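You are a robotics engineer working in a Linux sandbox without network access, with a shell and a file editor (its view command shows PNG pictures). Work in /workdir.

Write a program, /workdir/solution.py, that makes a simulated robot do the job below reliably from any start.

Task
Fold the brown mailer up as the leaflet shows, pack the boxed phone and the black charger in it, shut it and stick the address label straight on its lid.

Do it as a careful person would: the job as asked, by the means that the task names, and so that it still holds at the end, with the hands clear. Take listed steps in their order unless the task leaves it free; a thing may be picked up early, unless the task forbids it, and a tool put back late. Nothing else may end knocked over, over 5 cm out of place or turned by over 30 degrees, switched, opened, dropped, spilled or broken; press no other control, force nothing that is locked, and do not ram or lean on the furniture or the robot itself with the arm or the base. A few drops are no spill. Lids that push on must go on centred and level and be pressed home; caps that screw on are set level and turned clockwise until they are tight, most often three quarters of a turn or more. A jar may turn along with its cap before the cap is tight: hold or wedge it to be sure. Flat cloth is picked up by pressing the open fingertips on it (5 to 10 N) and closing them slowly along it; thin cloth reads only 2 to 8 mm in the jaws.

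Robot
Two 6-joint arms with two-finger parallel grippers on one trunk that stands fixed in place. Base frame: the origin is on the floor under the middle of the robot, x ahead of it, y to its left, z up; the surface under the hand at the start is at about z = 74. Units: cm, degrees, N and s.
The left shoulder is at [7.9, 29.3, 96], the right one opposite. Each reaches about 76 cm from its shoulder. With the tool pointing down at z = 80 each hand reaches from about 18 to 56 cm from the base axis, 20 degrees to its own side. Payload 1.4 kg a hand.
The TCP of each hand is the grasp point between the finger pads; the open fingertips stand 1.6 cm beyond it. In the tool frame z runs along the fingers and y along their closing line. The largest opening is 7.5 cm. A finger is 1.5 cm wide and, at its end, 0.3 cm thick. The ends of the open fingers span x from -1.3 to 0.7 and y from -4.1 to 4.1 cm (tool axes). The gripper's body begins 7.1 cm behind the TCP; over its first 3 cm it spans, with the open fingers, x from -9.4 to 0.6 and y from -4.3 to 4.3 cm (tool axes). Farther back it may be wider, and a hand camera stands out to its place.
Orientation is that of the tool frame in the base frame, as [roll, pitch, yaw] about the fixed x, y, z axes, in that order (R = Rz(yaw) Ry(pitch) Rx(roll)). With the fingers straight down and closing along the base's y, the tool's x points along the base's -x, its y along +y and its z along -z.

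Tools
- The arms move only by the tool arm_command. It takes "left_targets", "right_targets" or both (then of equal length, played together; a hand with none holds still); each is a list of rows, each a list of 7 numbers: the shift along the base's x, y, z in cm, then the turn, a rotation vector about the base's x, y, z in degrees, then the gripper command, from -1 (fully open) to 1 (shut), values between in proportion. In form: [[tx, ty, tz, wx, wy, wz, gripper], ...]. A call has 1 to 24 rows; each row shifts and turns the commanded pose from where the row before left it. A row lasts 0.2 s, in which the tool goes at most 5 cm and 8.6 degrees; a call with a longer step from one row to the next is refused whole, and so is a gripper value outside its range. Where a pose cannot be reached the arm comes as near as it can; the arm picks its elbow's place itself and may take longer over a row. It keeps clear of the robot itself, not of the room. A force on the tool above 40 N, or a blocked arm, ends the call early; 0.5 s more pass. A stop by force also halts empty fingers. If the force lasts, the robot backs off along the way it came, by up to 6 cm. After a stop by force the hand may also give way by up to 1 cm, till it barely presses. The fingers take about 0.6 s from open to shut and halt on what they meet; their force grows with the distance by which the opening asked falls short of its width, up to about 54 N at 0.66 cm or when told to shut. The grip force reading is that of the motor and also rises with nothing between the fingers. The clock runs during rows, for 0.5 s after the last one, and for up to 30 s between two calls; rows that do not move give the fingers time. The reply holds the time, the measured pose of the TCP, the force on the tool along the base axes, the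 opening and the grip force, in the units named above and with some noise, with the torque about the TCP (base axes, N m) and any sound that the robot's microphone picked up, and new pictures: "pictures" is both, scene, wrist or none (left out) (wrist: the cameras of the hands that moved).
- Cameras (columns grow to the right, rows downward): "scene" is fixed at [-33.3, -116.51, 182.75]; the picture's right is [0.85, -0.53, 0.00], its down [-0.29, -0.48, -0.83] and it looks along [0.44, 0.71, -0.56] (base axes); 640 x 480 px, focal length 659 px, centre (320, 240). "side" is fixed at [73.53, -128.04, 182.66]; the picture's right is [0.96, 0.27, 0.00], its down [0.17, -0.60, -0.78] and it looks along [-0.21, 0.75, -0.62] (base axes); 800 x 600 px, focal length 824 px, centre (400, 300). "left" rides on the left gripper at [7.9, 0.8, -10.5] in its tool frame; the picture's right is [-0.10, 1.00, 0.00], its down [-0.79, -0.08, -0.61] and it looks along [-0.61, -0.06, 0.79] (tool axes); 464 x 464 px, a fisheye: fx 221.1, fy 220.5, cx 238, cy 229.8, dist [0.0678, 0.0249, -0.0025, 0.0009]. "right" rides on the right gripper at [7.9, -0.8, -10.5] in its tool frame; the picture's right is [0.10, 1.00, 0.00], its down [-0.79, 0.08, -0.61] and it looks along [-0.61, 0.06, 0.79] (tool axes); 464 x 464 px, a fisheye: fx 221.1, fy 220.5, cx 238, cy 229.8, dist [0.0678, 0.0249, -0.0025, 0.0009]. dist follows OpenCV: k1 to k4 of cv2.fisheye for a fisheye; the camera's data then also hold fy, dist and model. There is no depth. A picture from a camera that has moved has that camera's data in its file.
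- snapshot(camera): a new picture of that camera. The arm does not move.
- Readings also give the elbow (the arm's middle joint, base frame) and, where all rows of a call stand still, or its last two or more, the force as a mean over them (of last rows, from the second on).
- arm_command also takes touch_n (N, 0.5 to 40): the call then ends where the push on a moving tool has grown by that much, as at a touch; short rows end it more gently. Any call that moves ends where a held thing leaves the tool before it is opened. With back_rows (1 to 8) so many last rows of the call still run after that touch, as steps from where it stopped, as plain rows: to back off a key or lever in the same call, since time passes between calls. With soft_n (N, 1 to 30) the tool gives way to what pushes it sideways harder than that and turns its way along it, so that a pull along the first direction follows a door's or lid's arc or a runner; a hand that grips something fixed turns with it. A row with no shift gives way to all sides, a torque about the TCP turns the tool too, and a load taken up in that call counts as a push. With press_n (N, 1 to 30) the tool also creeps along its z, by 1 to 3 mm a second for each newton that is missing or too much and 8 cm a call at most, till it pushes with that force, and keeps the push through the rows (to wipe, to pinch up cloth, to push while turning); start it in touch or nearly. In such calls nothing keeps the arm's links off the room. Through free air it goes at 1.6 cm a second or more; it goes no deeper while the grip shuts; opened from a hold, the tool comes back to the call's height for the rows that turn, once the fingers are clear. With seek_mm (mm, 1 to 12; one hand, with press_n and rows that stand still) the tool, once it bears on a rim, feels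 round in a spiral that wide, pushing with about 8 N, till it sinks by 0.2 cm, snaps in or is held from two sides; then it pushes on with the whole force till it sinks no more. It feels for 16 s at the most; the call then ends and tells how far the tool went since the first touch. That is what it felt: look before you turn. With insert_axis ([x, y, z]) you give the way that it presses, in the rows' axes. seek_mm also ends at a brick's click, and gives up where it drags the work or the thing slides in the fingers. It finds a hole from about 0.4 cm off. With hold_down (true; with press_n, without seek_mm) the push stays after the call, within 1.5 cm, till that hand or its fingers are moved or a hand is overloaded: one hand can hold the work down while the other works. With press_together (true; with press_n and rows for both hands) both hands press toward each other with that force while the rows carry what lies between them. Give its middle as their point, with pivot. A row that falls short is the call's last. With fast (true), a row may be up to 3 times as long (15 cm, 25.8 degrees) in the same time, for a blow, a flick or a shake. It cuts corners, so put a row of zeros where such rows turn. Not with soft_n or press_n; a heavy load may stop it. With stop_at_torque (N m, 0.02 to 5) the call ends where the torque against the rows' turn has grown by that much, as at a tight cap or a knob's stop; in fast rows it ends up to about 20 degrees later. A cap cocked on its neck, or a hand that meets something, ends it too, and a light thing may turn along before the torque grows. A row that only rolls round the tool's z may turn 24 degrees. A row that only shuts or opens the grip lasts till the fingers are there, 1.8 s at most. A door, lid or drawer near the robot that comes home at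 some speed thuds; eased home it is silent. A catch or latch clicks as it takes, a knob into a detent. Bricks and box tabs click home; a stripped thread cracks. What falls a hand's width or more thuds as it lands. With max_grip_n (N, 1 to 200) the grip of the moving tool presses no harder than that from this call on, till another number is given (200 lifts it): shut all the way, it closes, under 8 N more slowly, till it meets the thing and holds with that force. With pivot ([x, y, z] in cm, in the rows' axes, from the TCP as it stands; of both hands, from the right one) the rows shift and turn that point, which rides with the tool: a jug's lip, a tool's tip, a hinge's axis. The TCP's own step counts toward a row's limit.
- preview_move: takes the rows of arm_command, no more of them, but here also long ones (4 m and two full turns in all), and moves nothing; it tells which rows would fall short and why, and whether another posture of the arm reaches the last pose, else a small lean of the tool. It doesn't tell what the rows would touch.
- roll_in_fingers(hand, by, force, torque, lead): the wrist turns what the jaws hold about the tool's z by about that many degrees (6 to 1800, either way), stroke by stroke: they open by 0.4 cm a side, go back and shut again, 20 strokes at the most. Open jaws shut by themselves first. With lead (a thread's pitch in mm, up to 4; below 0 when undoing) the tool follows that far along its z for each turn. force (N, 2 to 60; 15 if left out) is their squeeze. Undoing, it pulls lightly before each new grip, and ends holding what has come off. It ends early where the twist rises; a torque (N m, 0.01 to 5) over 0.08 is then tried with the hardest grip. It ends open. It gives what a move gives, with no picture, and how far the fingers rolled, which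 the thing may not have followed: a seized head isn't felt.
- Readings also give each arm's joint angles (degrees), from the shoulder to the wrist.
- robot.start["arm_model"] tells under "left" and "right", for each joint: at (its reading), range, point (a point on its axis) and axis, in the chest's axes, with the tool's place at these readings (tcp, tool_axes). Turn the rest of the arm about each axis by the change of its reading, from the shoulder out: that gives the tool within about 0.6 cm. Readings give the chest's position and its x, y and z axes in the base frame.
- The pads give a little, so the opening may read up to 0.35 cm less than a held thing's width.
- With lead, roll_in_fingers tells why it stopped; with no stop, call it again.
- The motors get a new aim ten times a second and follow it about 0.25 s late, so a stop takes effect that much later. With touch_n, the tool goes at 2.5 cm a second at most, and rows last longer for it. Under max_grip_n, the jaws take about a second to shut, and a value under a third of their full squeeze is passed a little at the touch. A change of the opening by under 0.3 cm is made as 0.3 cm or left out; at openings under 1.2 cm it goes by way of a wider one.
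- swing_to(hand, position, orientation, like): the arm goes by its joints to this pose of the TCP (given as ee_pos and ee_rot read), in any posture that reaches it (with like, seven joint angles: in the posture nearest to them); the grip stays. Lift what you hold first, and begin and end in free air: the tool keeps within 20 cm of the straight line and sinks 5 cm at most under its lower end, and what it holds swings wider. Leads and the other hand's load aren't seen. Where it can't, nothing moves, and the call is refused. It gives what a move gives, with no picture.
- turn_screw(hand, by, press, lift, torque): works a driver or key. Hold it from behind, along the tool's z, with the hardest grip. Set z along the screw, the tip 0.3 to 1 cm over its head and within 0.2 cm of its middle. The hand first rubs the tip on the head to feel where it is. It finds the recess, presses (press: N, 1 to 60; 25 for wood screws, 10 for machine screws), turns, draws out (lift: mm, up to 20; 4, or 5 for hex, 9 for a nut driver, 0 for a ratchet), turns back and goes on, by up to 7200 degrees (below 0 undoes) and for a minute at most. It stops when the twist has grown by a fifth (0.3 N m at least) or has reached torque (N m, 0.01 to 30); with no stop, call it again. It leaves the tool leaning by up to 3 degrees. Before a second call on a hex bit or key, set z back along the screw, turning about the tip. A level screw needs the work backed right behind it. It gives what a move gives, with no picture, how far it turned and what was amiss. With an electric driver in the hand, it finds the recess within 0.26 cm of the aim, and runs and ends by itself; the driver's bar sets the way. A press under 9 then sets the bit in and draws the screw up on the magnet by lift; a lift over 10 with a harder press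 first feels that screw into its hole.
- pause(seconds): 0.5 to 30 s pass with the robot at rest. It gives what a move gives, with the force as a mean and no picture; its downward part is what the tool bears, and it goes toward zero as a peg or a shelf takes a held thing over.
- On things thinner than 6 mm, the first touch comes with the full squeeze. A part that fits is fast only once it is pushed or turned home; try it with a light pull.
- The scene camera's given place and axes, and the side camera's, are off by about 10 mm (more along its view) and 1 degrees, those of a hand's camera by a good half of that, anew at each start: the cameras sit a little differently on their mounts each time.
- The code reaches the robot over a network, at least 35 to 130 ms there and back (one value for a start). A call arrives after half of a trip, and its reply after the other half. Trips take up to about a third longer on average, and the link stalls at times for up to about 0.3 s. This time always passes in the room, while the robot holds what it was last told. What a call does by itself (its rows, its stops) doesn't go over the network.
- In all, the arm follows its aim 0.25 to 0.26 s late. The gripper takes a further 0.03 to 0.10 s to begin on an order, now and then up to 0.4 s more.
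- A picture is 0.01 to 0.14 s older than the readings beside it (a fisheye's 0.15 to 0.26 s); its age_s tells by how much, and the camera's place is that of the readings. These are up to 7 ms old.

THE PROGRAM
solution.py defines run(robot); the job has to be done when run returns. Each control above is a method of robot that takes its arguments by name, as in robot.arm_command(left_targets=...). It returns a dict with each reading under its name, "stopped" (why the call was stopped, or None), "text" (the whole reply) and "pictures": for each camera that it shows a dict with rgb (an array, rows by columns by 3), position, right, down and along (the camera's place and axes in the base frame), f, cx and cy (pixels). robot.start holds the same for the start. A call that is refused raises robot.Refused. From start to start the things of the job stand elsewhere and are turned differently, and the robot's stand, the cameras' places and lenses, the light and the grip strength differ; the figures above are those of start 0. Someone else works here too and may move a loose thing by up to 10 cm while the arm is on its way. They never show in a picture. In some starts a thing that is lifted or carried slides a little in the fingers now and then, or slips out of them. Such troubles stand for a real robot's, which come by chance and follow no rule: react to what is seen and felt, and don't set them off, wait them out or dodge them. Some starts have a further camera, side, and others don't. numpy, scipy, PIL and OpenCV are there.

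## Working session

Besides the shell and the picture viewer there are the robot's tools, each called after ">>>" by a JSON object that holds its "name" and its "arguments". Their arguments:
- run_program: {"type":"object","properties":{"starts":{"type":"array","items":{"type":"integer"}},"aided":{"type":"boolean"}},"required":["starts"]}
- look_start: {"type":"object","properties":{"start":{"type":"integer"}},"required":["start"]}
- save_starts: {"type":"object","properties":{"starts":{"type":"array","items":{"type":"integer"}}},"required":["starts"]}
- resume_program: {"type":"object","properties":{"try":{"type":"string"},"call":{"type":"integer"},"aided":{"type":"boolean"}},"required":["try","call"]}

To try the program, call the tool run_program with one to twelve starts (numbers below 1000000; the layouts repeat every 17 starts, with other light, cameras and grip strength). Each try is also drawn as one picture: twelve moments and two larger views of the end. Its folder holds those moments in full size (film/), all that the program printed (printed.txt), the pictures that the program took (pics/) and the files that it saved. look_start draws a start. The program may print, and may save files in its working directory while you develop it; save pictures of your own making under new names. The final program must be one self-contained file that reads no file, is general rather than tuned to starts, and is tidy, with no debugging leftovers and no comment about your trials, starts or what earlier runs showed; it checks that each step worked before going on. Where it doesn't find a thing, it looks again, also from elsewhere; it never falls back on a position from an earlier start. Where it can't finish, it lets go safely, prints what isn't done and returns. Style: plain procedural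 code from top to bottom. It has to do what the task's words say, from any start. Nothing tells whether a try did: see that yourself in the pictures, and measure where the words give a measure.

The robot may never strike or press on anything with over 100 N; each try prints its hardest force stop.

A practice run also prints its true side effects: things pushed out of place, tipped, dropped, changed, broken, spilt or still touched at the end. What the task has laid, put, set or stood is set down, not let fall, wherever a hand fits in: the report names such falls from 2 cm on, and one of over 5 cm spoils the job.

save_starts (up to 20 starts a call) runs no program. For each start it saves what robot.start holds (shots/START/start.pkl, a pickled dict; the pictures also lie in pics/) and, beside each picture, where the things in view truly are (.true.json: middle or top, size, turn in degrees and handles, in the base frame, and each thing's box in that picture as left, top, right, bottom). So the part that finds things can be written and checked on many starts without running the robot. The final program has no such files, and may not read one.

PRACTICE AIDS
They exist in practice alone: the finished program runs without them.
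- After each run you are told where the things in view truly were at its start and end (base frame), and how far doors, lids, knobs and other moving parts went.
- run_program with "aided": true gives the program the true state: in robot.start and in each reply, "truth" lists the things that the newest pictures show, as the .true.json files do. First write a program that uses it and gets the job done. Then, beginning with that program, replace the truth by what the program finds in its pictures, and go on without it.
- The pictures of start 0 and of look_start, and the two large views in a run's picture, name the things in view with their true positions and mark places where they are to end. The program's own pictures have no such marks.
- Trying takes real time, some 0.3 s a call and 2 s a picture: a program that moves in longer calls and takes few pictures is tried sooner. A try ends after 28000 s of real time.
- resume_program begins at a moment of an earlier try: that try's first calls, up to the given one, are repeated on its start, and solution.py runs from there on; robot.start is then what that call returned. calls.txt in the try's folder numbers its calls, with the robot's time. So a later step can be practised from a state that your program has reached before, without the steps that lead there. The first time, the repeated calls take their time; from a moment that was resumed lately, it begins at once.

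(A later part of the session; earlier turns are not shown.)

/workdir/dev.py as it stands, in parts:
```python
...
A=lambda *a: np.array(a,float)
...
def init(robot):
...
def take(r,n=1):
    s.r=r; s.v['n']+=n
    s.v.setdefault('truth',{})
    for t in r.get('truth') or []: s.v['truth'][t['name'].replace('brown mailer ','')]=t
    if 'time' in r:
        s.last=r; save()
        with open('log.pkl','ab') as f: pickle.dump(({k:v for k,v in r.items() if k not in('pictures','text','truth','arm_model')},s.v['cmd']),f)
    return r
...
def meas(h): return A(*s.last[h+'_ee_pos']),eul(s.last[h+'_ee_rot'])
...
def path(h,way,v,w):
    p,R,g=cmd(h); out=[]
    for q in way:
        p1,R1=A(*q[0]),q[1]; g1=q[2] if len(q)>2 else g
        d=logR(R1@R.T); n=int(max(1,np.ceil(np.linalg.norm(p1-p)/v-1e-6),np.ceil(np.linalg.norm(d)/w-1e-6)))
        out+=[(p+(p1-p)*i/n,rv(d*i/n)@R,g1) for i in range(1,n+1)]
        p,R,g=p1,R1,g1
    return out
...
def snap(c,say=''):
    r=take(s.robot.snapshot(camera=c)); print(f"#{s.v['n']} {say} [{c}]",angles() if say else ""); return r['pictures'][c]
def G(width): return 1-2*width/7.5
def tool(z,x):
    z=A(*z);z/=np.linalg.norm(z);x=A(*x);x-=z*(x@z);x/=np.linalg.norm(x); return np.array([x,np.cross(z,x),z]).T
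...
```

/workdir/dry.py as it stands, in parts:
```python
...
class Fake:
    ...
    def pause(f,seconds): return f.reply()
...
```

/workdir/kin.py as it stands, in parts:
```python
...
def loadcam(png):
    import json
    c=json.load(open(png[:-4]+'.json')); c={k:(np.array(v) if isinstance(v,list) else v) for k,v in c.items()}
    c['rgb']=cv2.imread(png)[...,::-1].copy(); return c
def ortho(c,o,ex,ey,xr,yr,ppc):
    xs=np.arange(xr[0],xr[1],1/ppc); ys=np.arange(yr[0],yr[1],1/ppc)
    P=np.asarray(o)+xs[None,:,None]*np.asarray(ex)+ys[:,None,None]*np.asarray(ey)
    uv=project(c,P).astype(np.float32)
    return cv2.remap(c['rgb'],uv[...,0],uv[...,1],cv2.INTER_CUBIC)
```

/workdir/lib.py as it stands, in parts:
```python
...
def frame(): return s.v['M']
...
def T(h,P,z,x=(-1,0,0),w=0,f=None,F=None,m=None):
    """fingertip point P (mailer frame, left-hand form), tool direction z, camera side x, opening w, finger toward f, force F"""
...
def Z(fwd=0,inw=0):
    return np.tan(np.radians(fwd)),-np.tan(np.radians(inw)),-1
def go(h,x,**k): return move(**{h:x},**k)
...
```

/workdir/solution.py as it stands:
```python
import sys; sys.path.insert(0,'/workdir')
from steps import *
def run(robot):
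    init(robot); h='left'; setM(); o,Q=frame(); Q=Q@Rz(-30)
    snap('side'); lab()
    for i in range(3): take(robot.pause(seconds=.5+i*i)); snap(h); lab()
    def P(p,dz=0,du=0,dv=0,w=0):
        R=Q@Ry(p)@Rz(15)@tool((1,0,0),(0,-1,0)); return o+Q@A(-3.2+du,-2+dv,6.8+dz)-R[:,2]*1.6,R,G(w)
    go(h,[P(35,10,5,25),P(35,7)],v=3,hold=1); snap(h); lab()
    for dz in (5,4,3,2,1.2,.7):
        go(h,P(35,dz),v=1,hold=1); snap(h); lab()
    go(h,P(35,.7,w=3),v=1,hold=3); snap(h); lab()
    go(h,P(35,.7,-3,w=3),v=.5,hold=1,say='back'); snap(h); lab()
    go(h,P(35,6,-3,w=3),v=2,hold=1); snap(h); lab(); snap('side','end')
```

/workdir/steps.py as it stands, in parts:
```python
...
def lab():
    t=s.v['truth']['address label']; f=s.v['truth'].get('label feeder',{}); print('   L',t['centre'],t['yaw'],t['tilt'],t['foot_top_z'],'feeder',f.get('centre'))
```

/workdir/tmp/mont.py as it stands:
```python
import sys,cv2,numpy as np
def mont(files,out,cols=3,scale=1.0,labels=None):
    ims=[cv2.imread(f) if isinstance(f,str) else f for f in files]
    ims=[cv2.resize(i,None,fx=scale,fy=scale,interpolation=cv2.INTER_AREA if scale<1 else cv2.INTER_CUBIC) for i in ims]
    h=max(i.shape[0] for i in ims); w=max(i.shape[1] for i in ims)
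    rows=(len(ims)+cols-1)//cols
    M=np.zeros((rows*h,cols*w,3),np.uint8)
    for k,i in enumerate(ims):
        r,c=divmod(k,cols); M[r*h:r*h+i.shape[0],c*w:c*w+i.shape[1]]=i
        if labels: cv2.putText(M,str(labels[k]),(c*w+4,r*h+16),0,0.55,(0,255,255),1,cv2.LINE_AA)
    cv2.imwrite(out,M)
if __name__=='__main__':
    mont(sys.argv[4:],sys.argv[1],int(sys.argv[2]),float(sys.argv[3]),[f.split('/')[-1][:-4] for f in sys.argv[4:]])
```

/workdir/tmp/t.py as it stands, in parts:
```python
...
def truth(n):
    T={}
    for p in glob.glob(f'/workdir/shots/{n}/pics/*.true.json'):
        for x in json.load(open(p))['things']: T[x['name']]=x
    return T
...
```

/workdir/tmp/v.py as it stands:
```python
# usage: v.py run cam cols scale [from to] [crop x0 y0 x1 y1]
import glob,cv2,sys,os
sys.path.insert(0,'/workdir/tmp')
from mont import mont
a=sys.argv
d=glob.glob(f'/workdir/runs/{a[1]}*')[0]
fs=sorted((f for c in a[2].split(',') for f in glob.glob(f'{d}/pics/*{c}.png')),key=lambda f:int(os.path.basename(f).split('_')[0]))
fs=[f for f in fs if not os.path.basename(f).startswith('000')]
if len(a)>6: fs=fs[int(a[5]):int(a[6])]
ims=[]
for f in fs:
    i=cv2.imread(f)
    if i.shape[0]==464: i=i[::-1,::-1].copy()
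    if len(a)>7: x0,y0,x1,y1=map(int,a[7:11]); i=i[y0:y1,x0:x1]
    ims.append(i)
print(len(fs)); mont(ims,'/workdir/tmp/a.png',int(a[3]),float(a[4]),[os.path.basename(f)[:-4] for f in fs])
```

View /workdir/tmp/a.png

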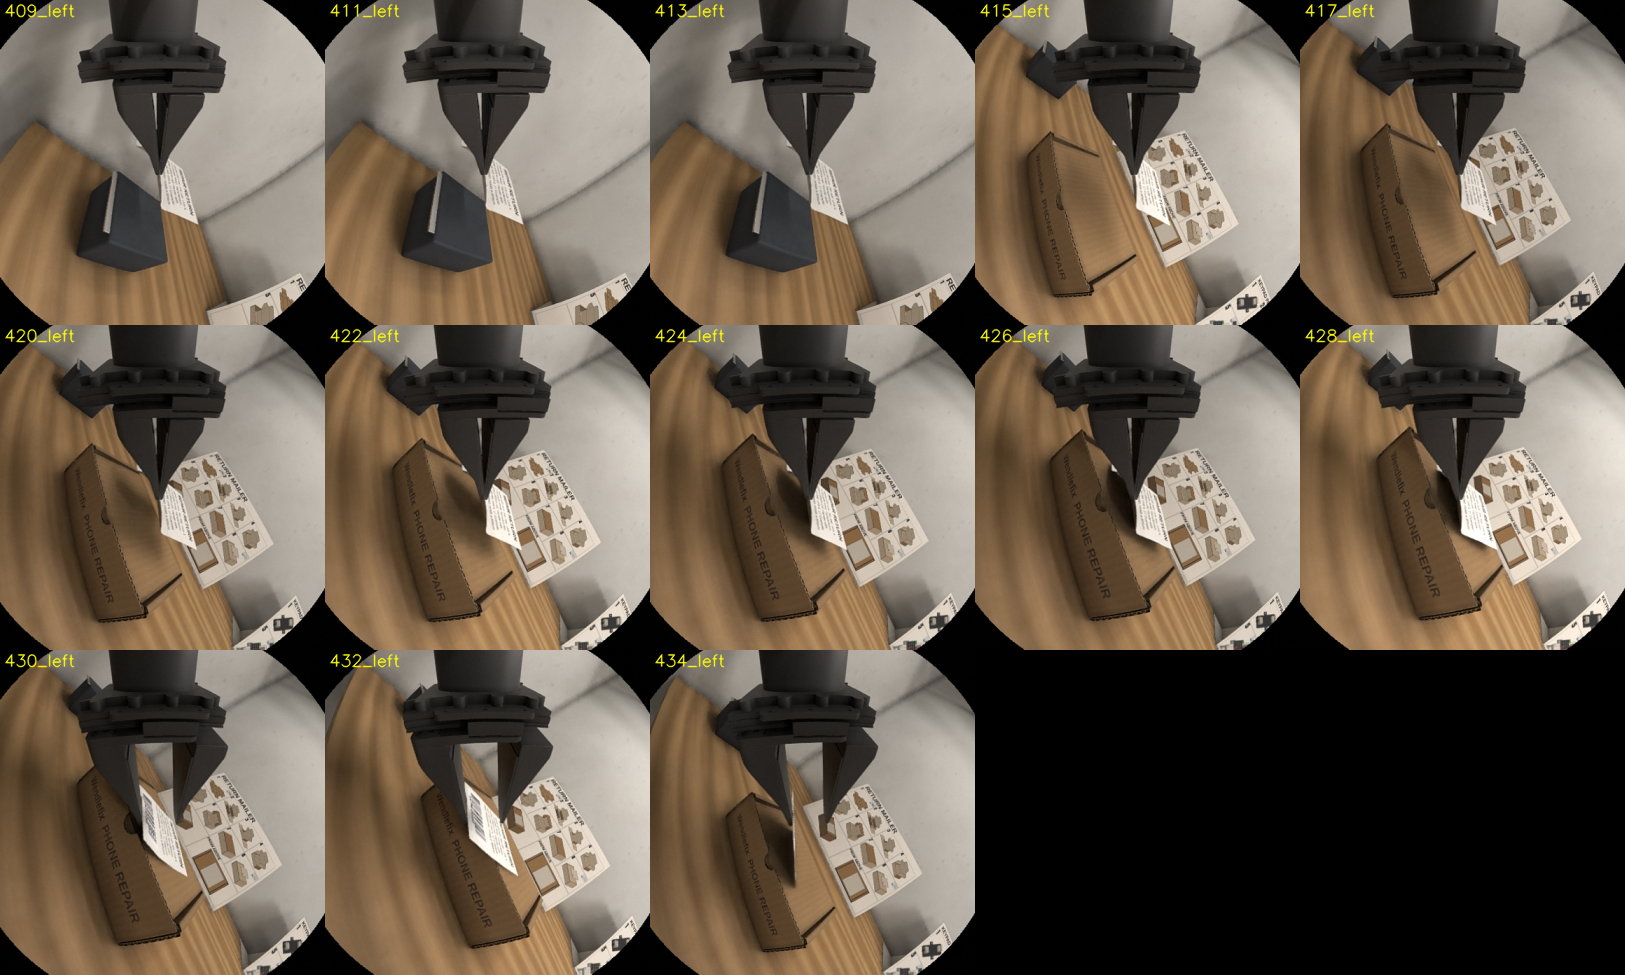

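```bash
cd /workdir; tail -32 runs/077_start0/calls.txt | cut -c1-150; cat dry.py
```

```text
336 449.4 s snapshot
337 451.0 s arm_command
338 451.1 s snapshot
339 451.2 s snapshot
340 451.3 s snapshot
341 452.4 s pause
342 452.5 s snapshot
343 454.5 s pause
344 454.6 s snapshot
345 459.7 s pause
346 459.8 s snapshot
347 464.2 s arm_command
348 464.2 s snapshot
349 465.4 s arm_command
350 465.5 s snapshot
351 466.5 s arm_command
352 466.6 s snapshot
353 467.6 s arm_command
354 467.7 s snapshot
355 468.7 s arm_command
356 468.7 s snapshot
357 469.7 s arm_command
358 469.8 s snapshot
359 470.8 s arm_command
360 470.9 s snapshot
361 472.5 s arm_command
362 472.6 s snapshot
363 474.6 s arm_command
364 474.6 s snapshot
365 476.0 s arm_command
366 476.1 s snapshot
367 476.2 s snapshot
# dry run: python dry.py RUN CALL  (fake robot that follows commands; prints reach / collision warnings only)
import sys,os,pickle,glob,io,contextlib,runpy
sys.path.insert(0,'/workdir'); os.makedirs('/tmp/dry',exist_ok=True); os.chdir('/tmp/dry')
from lib import *
import dev
X=np.array([[0,.3,1,.7],[-1,.7,-2,1.3],[-3,1,-5,2],[7.9,0,-10.5,2.5],[-7.5,2.5,-8.5,2],[-1,2.5,-8.5,2],[-3,0,-13,3.5],[-3,0,-18,3.5],[-8,0,-12,2.5],[3,0,-13,1.5],[-3,0,-23,3.5]],float)
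C=np.vstack([X[:,:3],X[:,:3]*[1,-1,1]]); RR=np.r_[X[:,3],X[:,3]]
np.set_printoptions(legacy='1.25')
def balls(p,R,g):
    c=C.copy(); w=(1-g)*3.75/2; c[:3,1]+=w; c[len(X):len(X)+3,1]-=w; return p+c@R.T
class Fake:
    def __init__(f):
        if len(sys.argv)>2:
            log=pickle.load(open(glob.glob(f'/workdir/runs/{sys.argv[1]}*/state.pkl')[0],'rb'))
            t=max(k for k in log if pickle.loads(log[k])['n']<=int(sys.argv[2])); v=pickle.loads(log[t]); open('/workdir/resume_from','w').write(sys.argv[1])
            f.st={h:list(v['cmd'][h]) for h in H}; model=v['model']; f.t=t; tr=[]
        else:
            n=sys.argv[1]; st=pickle.load(open(f'/workdir/shots/{n}/start.pkl','rb')); model=st['arm_model']; f.t=0
            f.st={h:[A(*st[h+'_ee_pos']),eul(st[h+'_ee_rot']),-1.] for h in H}
            import json; tr=[x for p in glob.glob(f'/workdir/shots/{n}/pics/*.true.json') for v in json.load(open(p)).values() if isinstance(v,list) for x in v]
        f.arm={h:Arm(model[h]) for h in H}; f.q={h:f.arm[h].ik(*f.st[h][:2])[0] for h in H}
        f.start=f.reply(0); f.start.update(arm_model=model,truth=tr)
    def reply(f,dt=1):
        f.t+=dt; r={'time':f.t,'stopped':None,'text':'','pictures':{c:{} for c in ('side','scene','left','right')}}
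        for h in H:
            p,R,g=f.st[h]; r.update({h+'_ee_pos':p,h+'_ee_rot':Rot.from_matrix(R).as_euler('xyz',degrees=True),h+'_contact_force':[0,0,0],h+'_mean force':[0,0,0],h+'_torque':[0,0,0],h+'_grip_force':0,h+'_gripper_width':(1-g)*3.75,h+'_joint angles':np.insert(f.q[h],2,0)})
        return r
    def snapshot(f,camera): return f.reply()
    def pause(f,seconds): return f.reply()
    def arm_command(f,**k):
        warn={}; n=max(len(k.get(h+'_targets',[])) for h in H)
        for i in range(n):
            for h in H:
                if h+'_targets' not in k: continue
                r=k[h+'_targets'][i]; p,R,g=f.st[h]; f.st[h]=[p+r[:3],rv(r[3:6])@R,r[6]]
                q,e=f.arm[h].ik(*f.st[h][:2],f.q[h]); f.q[h]=q if e<.2 else f.q[h]; b=balls(*f.st[h])
                if e>.2: warn[h+' reach']=(i,float(round(e,1)),q.round(0))
                c=platform(*f.st[h])
                if c<.7 and c<warn.get(h+' body',(0,9))[1]: warn[h+' body']=(i,round(c,1))
                lo=(b[:,2]-RR)[np.arange(len(b))%len(X)>2].min()-74
                if lo<.3: warn[h+' low']=(i,round(lo,1))
            d=np.linalg.norm(balls(*f.st['left'])[:,None]-balls(*f.st['right'])[None],axis=-1)-RR[:,None]-RR
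            for h in H:
                P=f.arm[h].fk(f.q[h])[2]; L=np.array([P[2]+(P[3]-P[2])*k for k in np.linspace(0,1,7)]+[P[4]])
                P=f.arm[OT[h]].fk(f.q[OT[h]])[2]; B=np.vstack([balls(*f.st[OT[h]]),[P[2]+(P[3]-P[2])*k for k in np.linspace(0,1,7)],[P[4]]])
                e=np.linalg.norm(L[:,None]-B[None],axis=-1)-4-np.r_[RR,[4]*8]
                if e.min()<4 and e.min()<warn.get(h+' arm',(0,9))[1]: warn[h+' arm']=(i,round(e.min(),1),np.unravel_index(e.argmin(),e.shape))
            if d.min()<.6 and d.min()<warn.get('hands',(0,9))[1]: warn['hands']=(i,round(d.min(),1),np.array(np.unravel_index(d.argmin(),d.shape))%len(X))
        if warn:
            import traceback; fr=[x for x in traceback.extract_stack() if x.filename.endswith(('steps.py','solution.py'))][-1]
            print(fr.name,fr.lineno,warn,file=sys.stderr)
        return f.reply()
import lib
def land(h,t,above=3): go(h,hover(t,above),v=5,w=8); go(h,t)
lib.land=land
with contextlib.redirect_stdout(io.StringIO()): runpy.run_path('/workdir/solution.py')['run'](Fake())
print('dry ok')
```

```bash
cd /workdir; cat > solution.py <<'E'
import sys; sys.path.insert(0,'/workdir')
from steps import *
def run(robot):
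    init(robot); h='left'; o,Q=frame(); Q=Q@Rz(-30)
    def P(p,dz=0,du=0,dv=0,w=0):
        R=Q@Ry(p)@Rz(15)@tool((1,0,0),(0,-1,0)); return o+Q@A(-3.2+du,-2+dv,6.8+dz)-R[:,2]*1.6,R,G(w)
    g='right'; E=lambda z,F=None,u=1.8,v=0:T(g,(u,v,z),Z(-8,32),x=(1,0,0) if 0 else O,F=F)
    go(g,[E(16,v=10),E(9)],v=4,w=8,hold=1); snap(g); lab()
    go(g,[E(6.7),E(6.7,(0,0,-6))],v=.6,hold=2,say='pin'); snap(g); lab()
    go(h,P(35,.7,w=1.5),v=1,hold=3); snap(g); lab()
    for du in (-1,-2,-3,-4.5):
        go(h,P(35,.7,du,w=1.5),v=.4,hold=1,say='back'); snap(g); lab()
    go(h,P(35,6,-5,w=3),v=2,hold=1); snap(g); lab()
    go(g,[E(6.7),E(11)],v=.6,hold=1); snap(g); lab(); snap('side','end')
E
python dry.py 077 346
```

```text
dry okrun 12 {'left body': (3, 0.3)}
run 12 {'left body': (3, -0.3)}
```

```bash
cd /workdir; sed -i 's/(-1,-2,-3,-4.5)/(-1,-2,-3,-3.7)/; s/P(35,6,-5,w=3)/P(45,6,-4,w=3)/' solution.py; python dry.py 077 346
```

```text
dry okrun 12 {'left body': (3, 0.3)}
run 12 {'left body': (1, -0.1)}
```

>>> {"name": "resume_program", "arguments": {"try": "077_start0", "call": 360, "aided": true}}

```text
start 0: the program crashed; ended at 485 s after 13 calls; force stops 0; side effects: parcel label is still touched; black charger was let fall 2 cm into its place; picture: runs/078_start0/film.png
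truly, at the start (base frame, cm): brown mailer middle [36.8, 4.6, 74.1], turned -67.0 degrees; boxed phone middle [41.8, -31.6, 74.8], turned -22.0 degrees; brown mailer inside top [37.1, 4.8, 74.3], turned -67.0 degrees; black charger middle [25.6, -16.5, 75.0], turned -101.0 degrees; address label middle [35.1, 44.9, 81.5], turned -98.0 degrees; brown mailer left outer wall middle [31.7, 16.7, 74.1], turned to -0.0 degrees (shut 90.0, open 0.0); brown mailer right front ear middle [33.5, -9.6, 74.1], turned to -0.0 degrees (shut 90.0, open 0.0); brown mailer left back ear middle [40.0, 18.9, 74.1], turned to 0.0 degrees (shut 90.0, open 0.0); brown mailer left wall top middle [30.3, 20.0, 74.1], turned to 0.0 degrees (shut 90.0, open 0.0); brown mailer left inner wall middle [29.0, 23.3, 74.1], turned to 0.0 degrees (shut 90.0, open 0.0); brown mailer left front ear middle [24.3, 12.3, 74.1], turned to -0.0 degrees (shut 90.0, open 0.0); brown mailer back wall middle [44.8, 8.0, 74.1], turned to -0.0 degrees (shut 90.0, open 0.0); brown mailer right outer wall middle [41.8, -7.4, 74.1], turned to -0.0 degrees (shut 90.0, open 0.0); brown mailer right wall top middle [43.2, -10.8, 74.1], turned to 0.0 degrees (shut 90.0, open 0.0); brown mailer left lid wing middle [48.3, 21.5, 74.1], turned to 0.0 degrees (shut 90.0, open 0.0); brown mailer right inner wall middle [44.6, -14.0, 74.1], turned to 0.0 degrees (shut 90.0, open 0.0)
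truly, at the end (base frame, cm): brown mailer middle [37.3, 5.9, 74.1], turned -94.0 degrees; address label middle [37.5, 5.8, 80.7], turned -122.0 degrees; brown mailer lid middle [37.3, 5.9, 80.4], turned to 91.4 degrees (shut 90.0, open 0.0); brown mailer back wall middle [42.6, 5.5, 77.4], turned to 91.2 degrees (shut 90.0, open 0.0); brown mailer front wall middle [31.9, 6.2, 77.4], turned to 89.2 degrees (shut 90.0, open 0.0); brown mailer tuck flap middle [32.2, 6.2, 77.3], turned to 88.2 degrees (shut 90.0, open 0.0); brown mailer right wall top middle [36.6, -3.6, 80.7], turned to 81.2 degrees (shut 90.0, open 0.0); brown mailer right lid wing middle [36.8, -2.7, 78.0], turned to 93.2 degrees (shut 90.0, open 0.0); brown mailer right inner wall middle [36.7, -3.3, 77.6], turned to 98.1 degrees (shut 90.0, open 0.0); brown mailer right outer wall middle [36.6, -4.0, 77.4], turned to 89.6 degrees (shut 90.0, open 0.0); brown mailer left wall top middle [37.9, 15.4, 80.7], turned to 81.8 degrees (shut 90.0, open 0.0); brown mailer left inner wall middle [37.9, 15.0, 77.6], turned to 97.5 degrees (shut 90.0, open 0.0); brown mailer left outer wall middle [38.0, 15.7, 77.4], turned to 89.6 degrees (shut 90.0, open 0.0); leaflet middle [76.4, 5.0, 87.3], turned -93.0 degrees; label feeder middle [38.7, 44.4, 77.7], turned -98.0 degrees
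truly, parts that move: brown mailer left outer wall turns from 90 (shut) to 0 (open) degrees: -0 at the start, -0 to 89.6 on the way, 89.6 at the end; brown mailer right front ear turns from 90 (shut) to 0 (open) degrees: -0 at the start, -0 to -0 on the way, -0 at the end; brown mailer left back ear turns from 90 (shut) to 0 (open) degrees: 0 at the start, 0 to 0 on the way, 0 at the end; brown mailer left wall top turns from 90 (shut) to 0 (open) degrees: 0 at the start, 0 to 81.8 on the way, 81.8 at the end; brown mailer left inner wall turns from 90 (shut) to 0 (open) degrees: 0 at the start, 0 to 97.5 on the way, 97.5 at the end; brown mailer left front ear turns from 90 (shut) to 0 (open) degrees: -0 at the start, -0 to -0 on the way, -0 at the end; brown mailer back wall turns from 90 (shut) to 0 (open) degrees: -0 at the start, -0 to 91.2 on the way, 91.2 at the end; brown mailer right outer wall turns from 90 (shut) to 0 (open) degrees: -0 at the start, -0 to 89.6 on the way, 89.6 at the end
resumed 470.9 470.8
#347  [right] 
   L [37.8, 5.7, 81.6] -122.0 11 [80.4, 82.9] feeder [38.7, 44.4, 77.7]
#348 pin r lag [1.08 1.42 2.99] [ 5. -2.  0.] F [-3. -2.  7.] w 0.0 
#349  [right] 
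   L [37.9, 5.7, 81.7] -123.0 7 [80.6, 82.9] feeder [38.7, 44.4, 77.7]
#351  [right] 
   L [37.7, 5.8, 81.3] -122.0 2 [80.4, 82.2] feeder [38.7, 44.4, 77.7]
#352 back l lag [ 0.04  0.04 -0.16] [ 1.  1. -0.] F [ 1. -1. -2.] w 1.51 
#353  [right] 
   L [37.5, 5.8, 80.8] -122.0 2 [80.4, 81.2] feeder [38.7, 44.4, 77.7]
#354 back l lag [ 0.03 -0.02 -0.06] [ 1.  0. -0.] F [ 1. -1. -1.] w 1.51 
#355  [right] 
   L [37.5, 5.8, 80.8] -122.0 2 [80.4, 81.1] feeder [38.7, 44.4, 77.7]
#356 back l lag [ 0.05  0.02 -0.16] [ 1.  0. -0.] F [ 1. -0. -1.] w 1.51 
#357  [right] 
   L [37.5, 5.8, 80.7] -122.0 2 [80.4, 81.1] feeder [38.7, 44.4, 77.7]
ODD left hand out of reach,  row 2 (row 2: the arm would meet the robot's body; short by 0.4 cm and 0.0 degrees) approached as far as the arm can
Traceback (most recent call last):
  File "solution.py", line 12, in run
    go(h,P(35,.7,du,w=1.5),v=.4,hold=1,say='back'); snap(g); lab()
    ~~^^^^^^^^^^^^^^^^^^^^^^^^^^^^^^^^^^^^^^^^^^^^
  File "/workdir/lib.py", line 23, in go
    def go(h,x,**k): return move(**{h:x},**k)
                            ~~~~^^^^^^^^^^^^^
  File "/workdir/dev.py", line 68, in move
    if any('out of reach' in x for x in odd): raise RuntimeError('short')
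                                              ^^^^^^^^^^^^^^^^^^^^^^^^^^^
RuntimeError: short
```

```bash
cd /workdir; python tmp/v.py 078 right 3 1.1
```

```text
6
```

View /workdir/tmp/a.png

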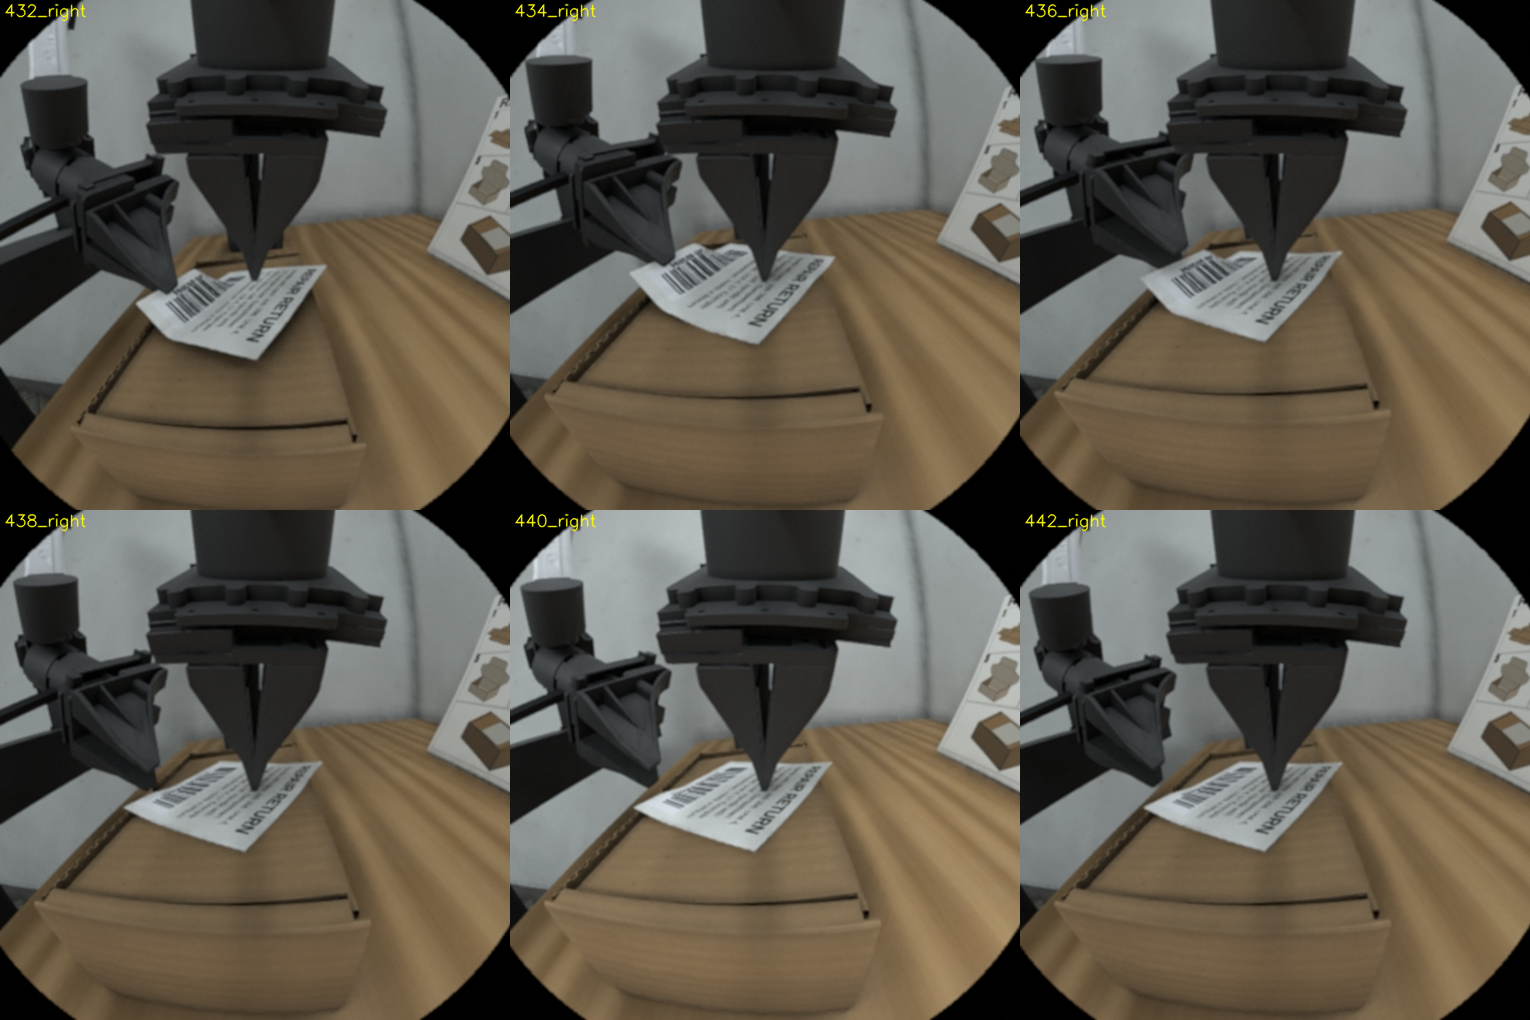

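```bash
cd /workdir; cat > solution.py <<'E'
import sys; sys.path.insert(0,'/workdir')
from steps import *
def run(robot):
    init(robot); h='left'
    p,R=meas(h); go(h,[(p+A(0,2,6),R,G(1.5)),(p+A(4,25,12),R,G(1.5))],v=3)
    g='right'; E=lambda z,F=None,u=1.8,v=0:T(g,(u,v,z),Z(8,22),x=O,F=F)
    go(g,[E(6.7),E(10)],v=.6,hold=1); snap(g); lab()
    take(robot.pause(seconds=3)); snap(g); lab()
    for u,v in ((0,0),(-3,0),(-2,3),(-2,-3),(2,3),(2,-3)):
        go(g,[E(8.5,u=u,v=v),E(6.7,u=u,v=v)],v=2); go(g,E(6.7,(0,0,-8),u,v),v=1,hold=2,say='p'); go(g,[E(6.7,u=u,v=v),E(9,u=u,v=v)],v=1.5); snap(g); lab()
    go(g,[E(6.7,u=0),E(6.7,(0,0,-3),0),E(6.7,(0,0,-3),0,5)],v=.7,hold=1,say='wipe'); go(g,E(11,u=0,v=4)); snap(g); lab(); snap('side','end')
E
python dry.py 078 357; tail -3 runs/078_start0/calls.txt
```

```text
dry ok
371 484.1 s arm_command
372 484.2 s snapshot
373 485.2 s arm_command
```

>>> {"name": "resume_program", "arguments": {"try": "078_start0", "call": 372, "aided": true}}

```text
start 0: the program ran to its end; ended at 530 s after 33 calls; force stops 0; side effects: black charger was let fall 2 cm into its place; picture: runs/079_start0/film.png
truly, at the start (base frame, cm): brown mailer middle [36.8, 4.6, 74.1], turned -67.0 degrees; boxed phone middle [41.8, -31.6, 74.8], turned -22.0 degrees; brown mailer inside top [37.1, 4.8, 74.3], turned -67.0 degrees; black charger middle [25.6, -16.5, 75.0], turned -101.0 degrees; address label middle [35.1, 44.9, 81.5], turned -98.0 degrees; brown mailer left outer wall middle [31.7, 16.7, 74.1], turned to -0.0 degrees (shut 90.0, open 0.0); brown mailer right front ear middle [33.5, -9.6, 74.1], turned to -0.0 degrees (shut 90.0, open 0.0); brown mailer left back ear middle [40.0, 18.9, 74.1],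 turned to 0.0 degrees (shut 90.0, open 0.0); brown mailer left wall top middle [30.3, 20.0, 74.1], turned to 0.0 degrees (shut 90.0, open 0.0); brown mailer left inner wall middle [29.0, 23.3, 74.1], turned to 0.0 degrees (shut 90.0, open 0.0); brown mailer left front ear middle [24.3, 12.3, 74.1], turned to -0.0 degrees (shut 90.0, open 0.0); brown mailer back wall middle [44.8, 8.0, 74.1], turned to -0.0 degrees (shut 90.0, open 0.0); brown mailer right outer wall middle [41.8, -7.4, 74.1], turned to -0.0 degrees (shut 90.0, open 0.0); brown mailer right wall top middle [43.2, -10.8, 74.1], turned to 0.0 degrees (shut 90.0, open 0.0); brown mailer left lid wing middle [48.3, 21.5, 74.1], turned to 0.0 degrees (shut 90.0, open 0.0); brown mailer right inner wall middle [44.6, -14.0, 74.1], turned to 0.0 degrees (shut 90.0, open 0.0)
truly, at the end (base frame, cm): brown mailer middle [37.2, 5.2, 74.1], turned -94.0 degrees; address label middle [37.4, 5.1, 80.7], turned -122.0 degrees; brown mailer right wall top middle [36.5, -4.3, 80.7], turned to 81.2 degrees (shut 90.0, open 0.0); brown mailer lid middle [37.2, 5.2, 80.4], turned to 91.5 degrees (shut 90.0, open 0.0); brown mailer right lid wing middle [36.7, -3.4, 78.0], turned to 93.1 degrees (shut 90.0, open 0.0); brown mailer right inner wall middle [36.5, -3.9, 77.6], turned to 98.1 degrees (shut 90.0, open 0.0); brown mailer right outer wall middle [36.5, -4.6, 77.4], turned to 89.6 degrees (shut 90.0, open 0.0); brown mailer tuck flap middle [32.0, 5.5, 77.3], turned to 88.1 degrees (shut 90.0, open 0.0); brown mailer front wall middle [31.7, 5.6, 77.4], turned to 89.4 degrees (shut 90.0, open 0.0); brown mailer back wall middle [42.5, 4.8, 77.4], turned to 91.0 degrees (shut 90.0, open 0.0); brown mailer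 left wall top middle [37.8, 14.7, 80.7], turned to 81.8 degrees (shut 90.0, open 0.0); brown mailer left inner wall middle [37.8, 14.3, 77.6], turned to 97.5 degrees (shut 90.0, open 0.0); brown mailer left outer wall middle [37.8, 15.0, 77.4], turned to 89.6 degrees (shut 90.0, open 0.0); label feeder middle [38.7, 44.4, 77.7], turned -98.0 degrees; leaflet middle [76.4, 5.0, 87.3], turned -93.0 degrees
truly, parts that move: brown mailer left outer wall turns from 90 (shut) to 0 (open) degrees: -0 at the start, -0 to 89.6 on the way, 89.6 at the end; brown mailer right front ear turns from 90 (shut) to 0 (open) degrees: -0 at the start, -0 to 89.5 on the way, 89.5 at the end; brown mailer left back ear turns from 90 (shut) to 0 (open) degrees: 0 at the start, 0 to 0 on the way, 0 at the end; brown mailer left wall top turns from 90 (shut) to 0 (open) degrees: 0 at the start, 0 to 81.8 on the way, 81.8 at the end; brown mailer left inner wall turns from 90 (shut) to 0 (open) degrees: 0 at the start, 0 to 97.5 on the way, 97.5 at the end; brown mailer left front ear turns from 90 (shut) to 0 (open) degrees: -0 at the start, -0 to -0 on the way, -0 at the end; brown mailer back wall turns from 90 (shut) to 0 (open) degrees: -0 at the start, -0 to 91.2 on the way, 91 at the end; brown mailer right outer wall turns from 90 (shut) to 0 (open) degrees: -0 at the start, -0 to 89.6 on the way, 89.6 at the end
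resumed 484.2 484.1
#359  [right] 
   L [37.5, 5.8, 80.7] -122.0 3 [80.4, 81.1] feeder [38.7, 44.4, 77.7]
#361  [right] 
   L [37.5, 5.8, 80.7] -122.0 3 [80.4, 81.1] feeder [38.7, 44.4, 77.7]
#363 p r lag [1.83 2.08 3.75] [ 5. -5. -0.] F [-2. -2. 10.] w 0.0 
#365  [right] 
   L [37.5, 5.8, 80.7] -122.0 3 [80.4, 81.1] feeder [38.7, 44.4, 77.7]
#367 p r lag [1.82 2.24 3.5 ] [ 6. -4.  0.] F [-2. -2. 11.] w 0.0 
#369  [right] 
   L [37.5, 5.8, 80.7] -122.0 3 [80.4, 81.1] feeder [38.7, 44.4, 77.7]
#371 p r lag [1.83 2.06 3.18] [ 5. -5.  0.] F [-2. -2. 10.] w 0.0 
#373  [right] 
   L [37.5, 5.8, 80.7] -122.0 3 [80.4, 81.1] feeder [38.7, 44.4, 77.7]
#375 p r lag [1.73 2.12 3.89] [ 6. -4. -0.] F [ 0. -2. 12.] w 0.0 
#377  [right] 
   L [37.5, 5.8, 80.7] -122.0 3 [80.4, 81.1] feeder [38.7, 44.4, 77.7]
#379 p r lag [1.74 1.76 3.6 ] [ 4. -5. -0.] F [-1. -0. 12.] w 0.0 
#381  [right] 
   L [37.5, 5.8, 80.7] -122.0 3 [80.4, 81.1] feeder [38.7, 44.4, 77.7]
#383 p r lag [1.76 2.   4.31] [ 5. -5. -0.] F [-2. -3. 10.] w 0.0 
#385  [right] 
   L [37.5, 5.8, 80.7] -122.0 3 [80.4, 81.1] feeder [38.7, 44.4, 77.7]
#386 wipe r lag [1.01 2.57 1.43] [ 5. -3.  1.] F [1. 5. 3.] w 0.0 
#388  [right] 
   L [37.4, 5.1, 80.7] -122.0 3 [80.4, 81.1] feeder [38.7, 44.4, 77.7]
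#389 end [side] M=(37.2, 5.2, 74.1, -94.0, 0) bw=91 fw=89 l=92 liw=98 low=90 lwt=82 riw=98 rlw=93 row=90 rwt=81 tf=88
```

```bash
cd /workdir
cat kin.py; cat tmp/t.py; python - <<'E'
import sys; sys.path.insert(0,'tmp')
from t import truth
import json,glob
T=truth(0)
for k,v in (T.items() if isinstance(T,dict) else enumerate(T)): print(k,{a:b for a,b in v.items() if a not in('name','box')})
E
```

```text
import numpy as np, cv2
from scipy.spatial.transform import Rotation as Rot
def rv(w): return Rot.from_rotvec(np.asarray(w,float),degrees=True).as_matrix()
def Rx(a): return rv([a,0,0])
def Ry(a): return rv([0,a,0])
def Rz(a): return rv([0,0,a])
def logR(R): return Rot.from_matrix(R).as_rotvec(degrees=True)
def eul(e): return Rot.from_euler('xyz',e,degrees=True).as_matrix()
DOWN=np.diag([-1.,1,-1])
class Arm:
    def __init__(s,m,chest=(0,0,96)):
        k=[0,1,3,4,5,6]
        s.at=np.array(m['at'])[k]; s.rng=np.array(m['range'])[k]; s.pt=np.array(m['point'])[k]+chest
        s.ax=np.array(m['axis'])[k]; s.ax/=np.linalg.norm(s.ax,axis=1)[:,None]
        s.tcp=np.array(m['tcp'])+chest; s.R=Rot.from_matrix(np.array(m['tool_axes']).T).as_matrix()
    def fk(s,q):
        R=np.eye(3);t=np.zeros(3);P=[];A=[]
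        for i in range(6):
            P.append(R@s.pt[i]+t);A.append(R@s.ax[i])
            Q=cv2.Rodrigues(s.ax[i]*np.radians(q[i]-s.at[i]))[0]
            t=t+R@(s.pt[i]-Q@s.pt[i]);R=R@Q
        return R@s.tcp+t,R@s.R,np.array(P),np.array(A)
    def jac(s,q):
        p,R,P,A=s.fk(q); return np.vstack([np.cross(A,p-P).T,A.T])
    def ik(s,p,R,q=None,it=60):
        q=np.array(s.at if q is None else q,float)
        for _ in range(it):
            p0,R0,P,A=s.fk(q)
            e=np.r_[p-p0,15*cv2.Rodrigues(R@R0.T)[0].ravel()]
            if np.linalg.norm(e)<0.01: break
            J=np.vstack([np.cross(A,p0-P).T,15*A.T])
            d=np.degrees(np.linalg.solve(J.T@J+0.5*np.eye(6),J.T@e))
            q=np.clip(q+d*min(1,20/np.abs(d).max()),s.rng[:,0],s.rng[:,1])
        return q,np.linalg.norm(e)
    def margin(s,q): return np.minimum(q-s.rng[:,0],s.rng[:,1]-q).min()
def camR(c): return np.array([c['right'],c['down'],c['along']],float)
def project(c,P):
    X=(np.asarray(P,float)-c['position'])@camR(c).T
    if 'dist' in c:
        r=np.hypot(X[...,0],X[...,1])+1e-9; t=np.arctan2(r,X[...,2]); k=c['dist']
        s=t*(1+k[0]*t**2+k[1]*t**4+k[2]*t**6+k[3]*t**8)/r
        return np.stack([c['cx']+c['f']*s*X[...,0],c['cy']+c['fy']*s*X[...,1]],-1)
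    return np.stack([c['cx']+c['f']*X[...,0]/X[...,2],c['cy']+c['f']*X[...,1]/X[...,2]],-1)
def rays(c,uv):
    uv=np.asarray(uv,float); x=(uv[...,0]-c['cx'])/c['f']; y=(uv[...,1]-c['cy'])/c.get('fy',c['f'])
    if 'dist' in c:
        d=np.hypot(x,y)+1e-9; t=d.copy(); k=c['dist']
        for _ in range(12): t=d/(1+k[0]*t**2+k[1]*t**4+k[2]*t**6+k[3]*t**8)
        X=np.stack([np.sin(t)*x/d,np.sin(t)*y/d,np.cos(t)],-1)
    else:
        X=np.stack([x,y,np.ones_like(x)],-1); X/=np.linalg.norm(X,axis=-1,keepdims=True)
    return X@camR(c)
def onplane(c,uv,z):
    r=rays(c,uv); return c['position']+r*((z-c['position'][2])/r[...,2])[...,None]
def loadcam(png):
    import json
    c=json.load(open(png[:-4]+'.json')); c={k:(np.array(v) if isinstance(v,list) else v) for k,v in c.items()}
    c['rgb']=cv2.imread(png)[...,::-1].copy(); return c
def ortho(c,o,ex,ey,xr,yr,ppc):
    xs=np.arange(xr[0],xr[1],1/ppc); ys=np.arange(yr[0],yr[1],1/ppc)
    P=np.asarray(o)+xs[None,:,None]*np.asarray(ex)+ys[:,None,None]*np.asarray(ey)
    uv=project(c,P).astype(np.float32)
    return cv2.remap(c['rgb'],uv[...,0],uv[...,1],cv2.INTER_CUBIC)
import sys,pickle,json,glob; sys.path.insert(0,'/workdir')
from lib import *
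def truth(n):
    T={}
    for p in glob.glob(f'/workdir/shots/{n}/pics/*.true.json'):
        for x in json.load(open(p))['things']: T[x['name']]=x
    return T
if __name__=='__main__':
  st=pickle.load(open('/workdir/shots/0/start.pkl','rb')); arm=Arm(st['arm_model']['left'])
  print(arm.rng,arm.pt,arm.ax,arm.tcp,arm.at)
  for n in range(17):
    T_=truth(n); L=T_['address label']; Q=Rz(L['yaw']+90); c=A(*L['centre']); out=[]
    for az in (-45,0,45):
      for pitch in (15,30,45,60):
        best=None
        for side in (1,-1):
            co,si=cs(pitch); R=Q@Rz(az)@tool((co,0,-si),(0,side,0)); P=c+Q@A(-3.4,0,0.3); p=P-R[:,2]*1.6
            q,e=arm.ik(p,R); W=arm.fk(q)[2]
            if e<.2 and platform(p,R)>.5:
                d=np.linalg.norm((W[4]-A(7.9,29.3,0))[:2])
                best=f'{d:.0f}'
        out.append(best or '--')
      out.append('|')
    print(n,L['centre'],L['yaw'],' '.join(out))
brown mailer {'centre': [36.8, 4.6, 74.1], 'size': [19.6, 10.8, 0.3], 'yaw': -67.0, 'tilt': 0, 'foot_top_z': [74.0, 74.3]}
boxed phone {'centre': [41.8, -31.6, 74.8], 'size': [13.2, 5.8, 1.7], 'yaw': -22.0, 'tilt': 0, 'foot_top_z': [74.0, 75.7]}
brown mailer inside {'top': [37.1, 4.8, 74.3], 'size': [15.2, 8.1], 'yaw': -67.0}
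black charger {'centre': [25.6, -16.5, 75.0], 'size': [6.6, 3.8, 2.1], 'yaw': -101.0, 'tilt': 0, 'foot_top_z': [74.0, 76.1]}
address label {'centre': [35.1, 44.9, 81.5], 'size': [9.6, 9.2, 0.0], 'yaw': -98.0, 'tilt': 0, 'foot_top_z': [81.4, 81.6]}
brown mailer left outer wall {'centre': [31.7, 16.7, 74.1], 'moves': 'turns', 'axis': [0.92, 0.39, 0.0], 'pivot': [33.0, 13.7, 74.1], 'now': -0.0, 'shut_open': [90.0, 0.0]}
brown mailer right front ear {'centre': [33.5, -9.6, 74.1], 'handles': [[34.6, -11.1, 74.1]], 'moves': 'turns', 'axis': [-0.92, -0.39, 0.0], 'pivot': [32.4, -7.5, 74.1], 'now': -0.0, 'shut_open': [90.0, 0.0]}
brown mailer left back ear {'centre': [40.0, 18.9, 74.1], 'handles': [[39.0, 20.4, 74.1]], 'moves': 'turns', 'axis': [0.92, 0.39, 0.0], 'pivot': [41.2, 16.8, 74.1], 'now': 0.0, 'shut_open': [90.0, 0.0]}
brown mailer left wall top {'centre': [30.3, 20.0, 74.1], 'moves': 'turns', 'axis': [0.92, 0.39, 0.0], 'pivot': [30.5, 19.7, 74.1], 'now': 0.0, 'shut_open': [90.0, 0.0]}
brown mailer left inner wall {'centre': [29.0, 23.3, 74.1], 'handles': [[28.0, 25.5, 74.1]], 'moves': 'turns', 'axis': [0.92, 0.39, 0.0], 'pivot': [30.2, 20.3, 74.1], 'now': 0.0, 'shut_open': [90.0, 0.0]}
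brown mailer left front ear {'centre': [24.3, 12.3, 74.1], 'handles': [[24.0, 14.1, 74.1]], 'moves': 'turns', 'axis': [0.92, 0.39, 0.0], 'pivot': [25.1, 10.0, 74.1], 'now': -0.0, 'shut_open': [90.0, 0.0]}
brown mailer back wall {'centre': [44.8, 8.0, 74.1], 'moves': 'turns', 'axis': [0.39, -0.92, 0.0], 'pivot': [41.8, 6.7, 74.1], 'now': -0.0, 'shut_open': [90.0, 0.0]}
brown mailer right outer wall {'centre': [41.8, -7.4, 74.1], 'moves': 'turns', 'axis': [-0.92, -0.39, 0.0], 'pivot': [40.6, -4.4, 74.1], 'now': -0.0, 'shut_open': [90.0, 0.0]}
brown mailer right wall top {'centre': [43.2, -10.8, 74.1], 'moves': 'turns', 'axis': [-0.92, -0.39, 0.0], 'pivot': [43.1, -10.4, 74.1], 'now': 0.0, 'shut_open': [90.0, 0.0]}
brown mailer left lid wing {'centre': [48.3, 21.5, 74.1], 'handles': [[48.3, 24.1, 74.1]], 'moves': 'turns', 'axis': [0.92, 0.39, 0.0], 'pivot': [49.1, 19.2, 74.1], 'now': 0.0, 'shut_open': [90.0, 0.0]}
brown mailer right inner wall {'centre': [44.6, -14.0, 74.1], 'handles': [[45.5, -16.2, 74.1]], 'moves': 'turns', 'axis': [-0.92, -0.39, 0.0], 'pivot': [43.3, -11.0, 74.1], 'now': 0.0, 'shut_open': [90.0, 0.0]}
```

```bash
cd /workdir; cat > tmp/o1.py <<'E'
import sys; sys.path.insert(0,'/workdir/tmp')
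from t import *
from mont import mont
ims=[]
for n in range(17):
    T_=truth(n); M=T_['brown mailer']; print(n,M['centre'],M['size'],T_['boxed phone']['size'],T_['black charger']['size'],T_['address label']['size'],T_['address label']['centre'][2],[os.path.basename(f)[4:-4] for f in glob.glob(f'shots/{n}/pics/*.png')][3:])
    row=[]
    for c in ('left','right'):
        cam=loadcam(f'shots/{n}/pics/000_{c}.png')
        row.append(ortho(cam,(0,0,74.2),(0,-1,0),(-1,0,0),(-60,20) if c=='left' else (-30,50),(-80,-10),3.3)[...,::-1])
    ims.append(np.hstack(row))
mont(ims,'tmp/a.png',3,1,[str(i) for i in range(17)])
E
python tmp/o1.py
```

```text
0 [36.8, 4.6, 74.1] [19.6, 10.8, 0.3] [13.2, 5.8, 1.7] [6.6, 3.8, 2.1] [9.6, 9.2, 0.0] 81.5 ['side']
1 [42.8, -1.6, 74.1] [19.6, 10.8, 0.3] [13.2, 5.8, 1.7] [6.6, 3.8, 2.1] [9.6, 9.2, 0.0] 81.5 ['side']
2 [29.8, 4.7, 74.1] [19.6, 10.8, 0.3] [13.2, 5.8, 1.7] [6.6, 3.8, 2.1] [9.6, 9.2, 0.0] 81.5 ['side']
3 [29.4, 2.7, 74.1] [19.6, 10.8, 0.3] [13.2, 5.8, 1.7] [6.6, 3.8, 2.1] [9.6, 9.2, 0.0] 81.5 ['side']
4 [25.9, 9.7, 74.1] [19.6, 10.8, 0.3] [13.2, 5.8, 1.7] [6.6, 3.8, 2.1] [9.6, 9.2, 0.0] 81.5 ['side']
5 [27.6, 0.3, 74.1] [19.6, 10.8, 0.3] [13.2, 5.8, 1.7] [6.6, 3.8, 2.1] [9.6, 9.2, 0.0] 81.5 ['side']
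6 [24.9, -1.6, 74.1] [19.6, 10.8, 0.3] [13.2, 5.8, 1.7] [6.6, 3.8, 2.1] [9.6, 9.2, 0.0] 81.5 ['side']
7 [28.9, 8.1, 74.1] [19.6, 10.8, 0.3] [13.2, 5.8, 1.7] [6.6, 3.8, 2.1] [9.6, 9.2, 0.0] 81.5 ['side']
8 [47.0, -0.7, 74.1] [19.6, 10.8, 0.3] [13.2, 5.8, 1.7] [6.6, 3.8, 2.1] [9.6, 9.2, 0.0] 81.5 ['side']
9 [25.6, 4.2, 74.1] [19.6, 10.8, 0.3] [13.2, 5.8, 1.7] [6.6, 3.8, 2.1] [9.6, 9.2, 0.0] 81.5 ['side']
10 [28.7, -14.6, 74.1] [19.6, 10.8, 0.3] [13.2, 5.8, 1.7] [6.6, 3.8, 2.1] [9.6, 9.2, 0.0] 81.5 ['side']
11 [45.9, 8.8, 74.1] [19.6, 10.8, 0.3] [13.2, 5.8, 1.7] [6.6, 3.8, 2.1] [9.6, 9.2, 0.0] 81.5 ['side']
12 [25.9, 6.7, 74.1] [19.6, 10.8, 0.3] [13.2, 5.8, 1.7] [6.6, 3.8, 2.1] [9.6, 9.2, 0.0] 81.5 ['side']
13 [29.6, -7.1, 74.1] [19.6, 10.8, 0.3] [13.2, 5.8, 1.7] [6.6, 3.8, 2.1] [9.6, 9.2, 0.0] 81.5 ['side']
14 [43.2, 16.4, 74.1] [19.6, 10.8, 0.3] [13.2, 5.8, 1.7] [6.6, 3.8, 2.1] [9.6, 9.2, 0.0] 81.5 ['side']
15 [33.0, 4.4, 74.1] [19.6, 10.8, 0.3] [13.2, 5.8, 1.7] [6.6, 3.8, 2.1] [9.6, 9.2, 0.0] 81.5 ['side']
16 [44.3, 3.3, 74.1] [19.6, 10.8, 0.3] [13.2, 5.8, 1.7] [6.6, 3.8, 2.1] [9.6, 9.2, 0.0] 81.5 ['side']
```

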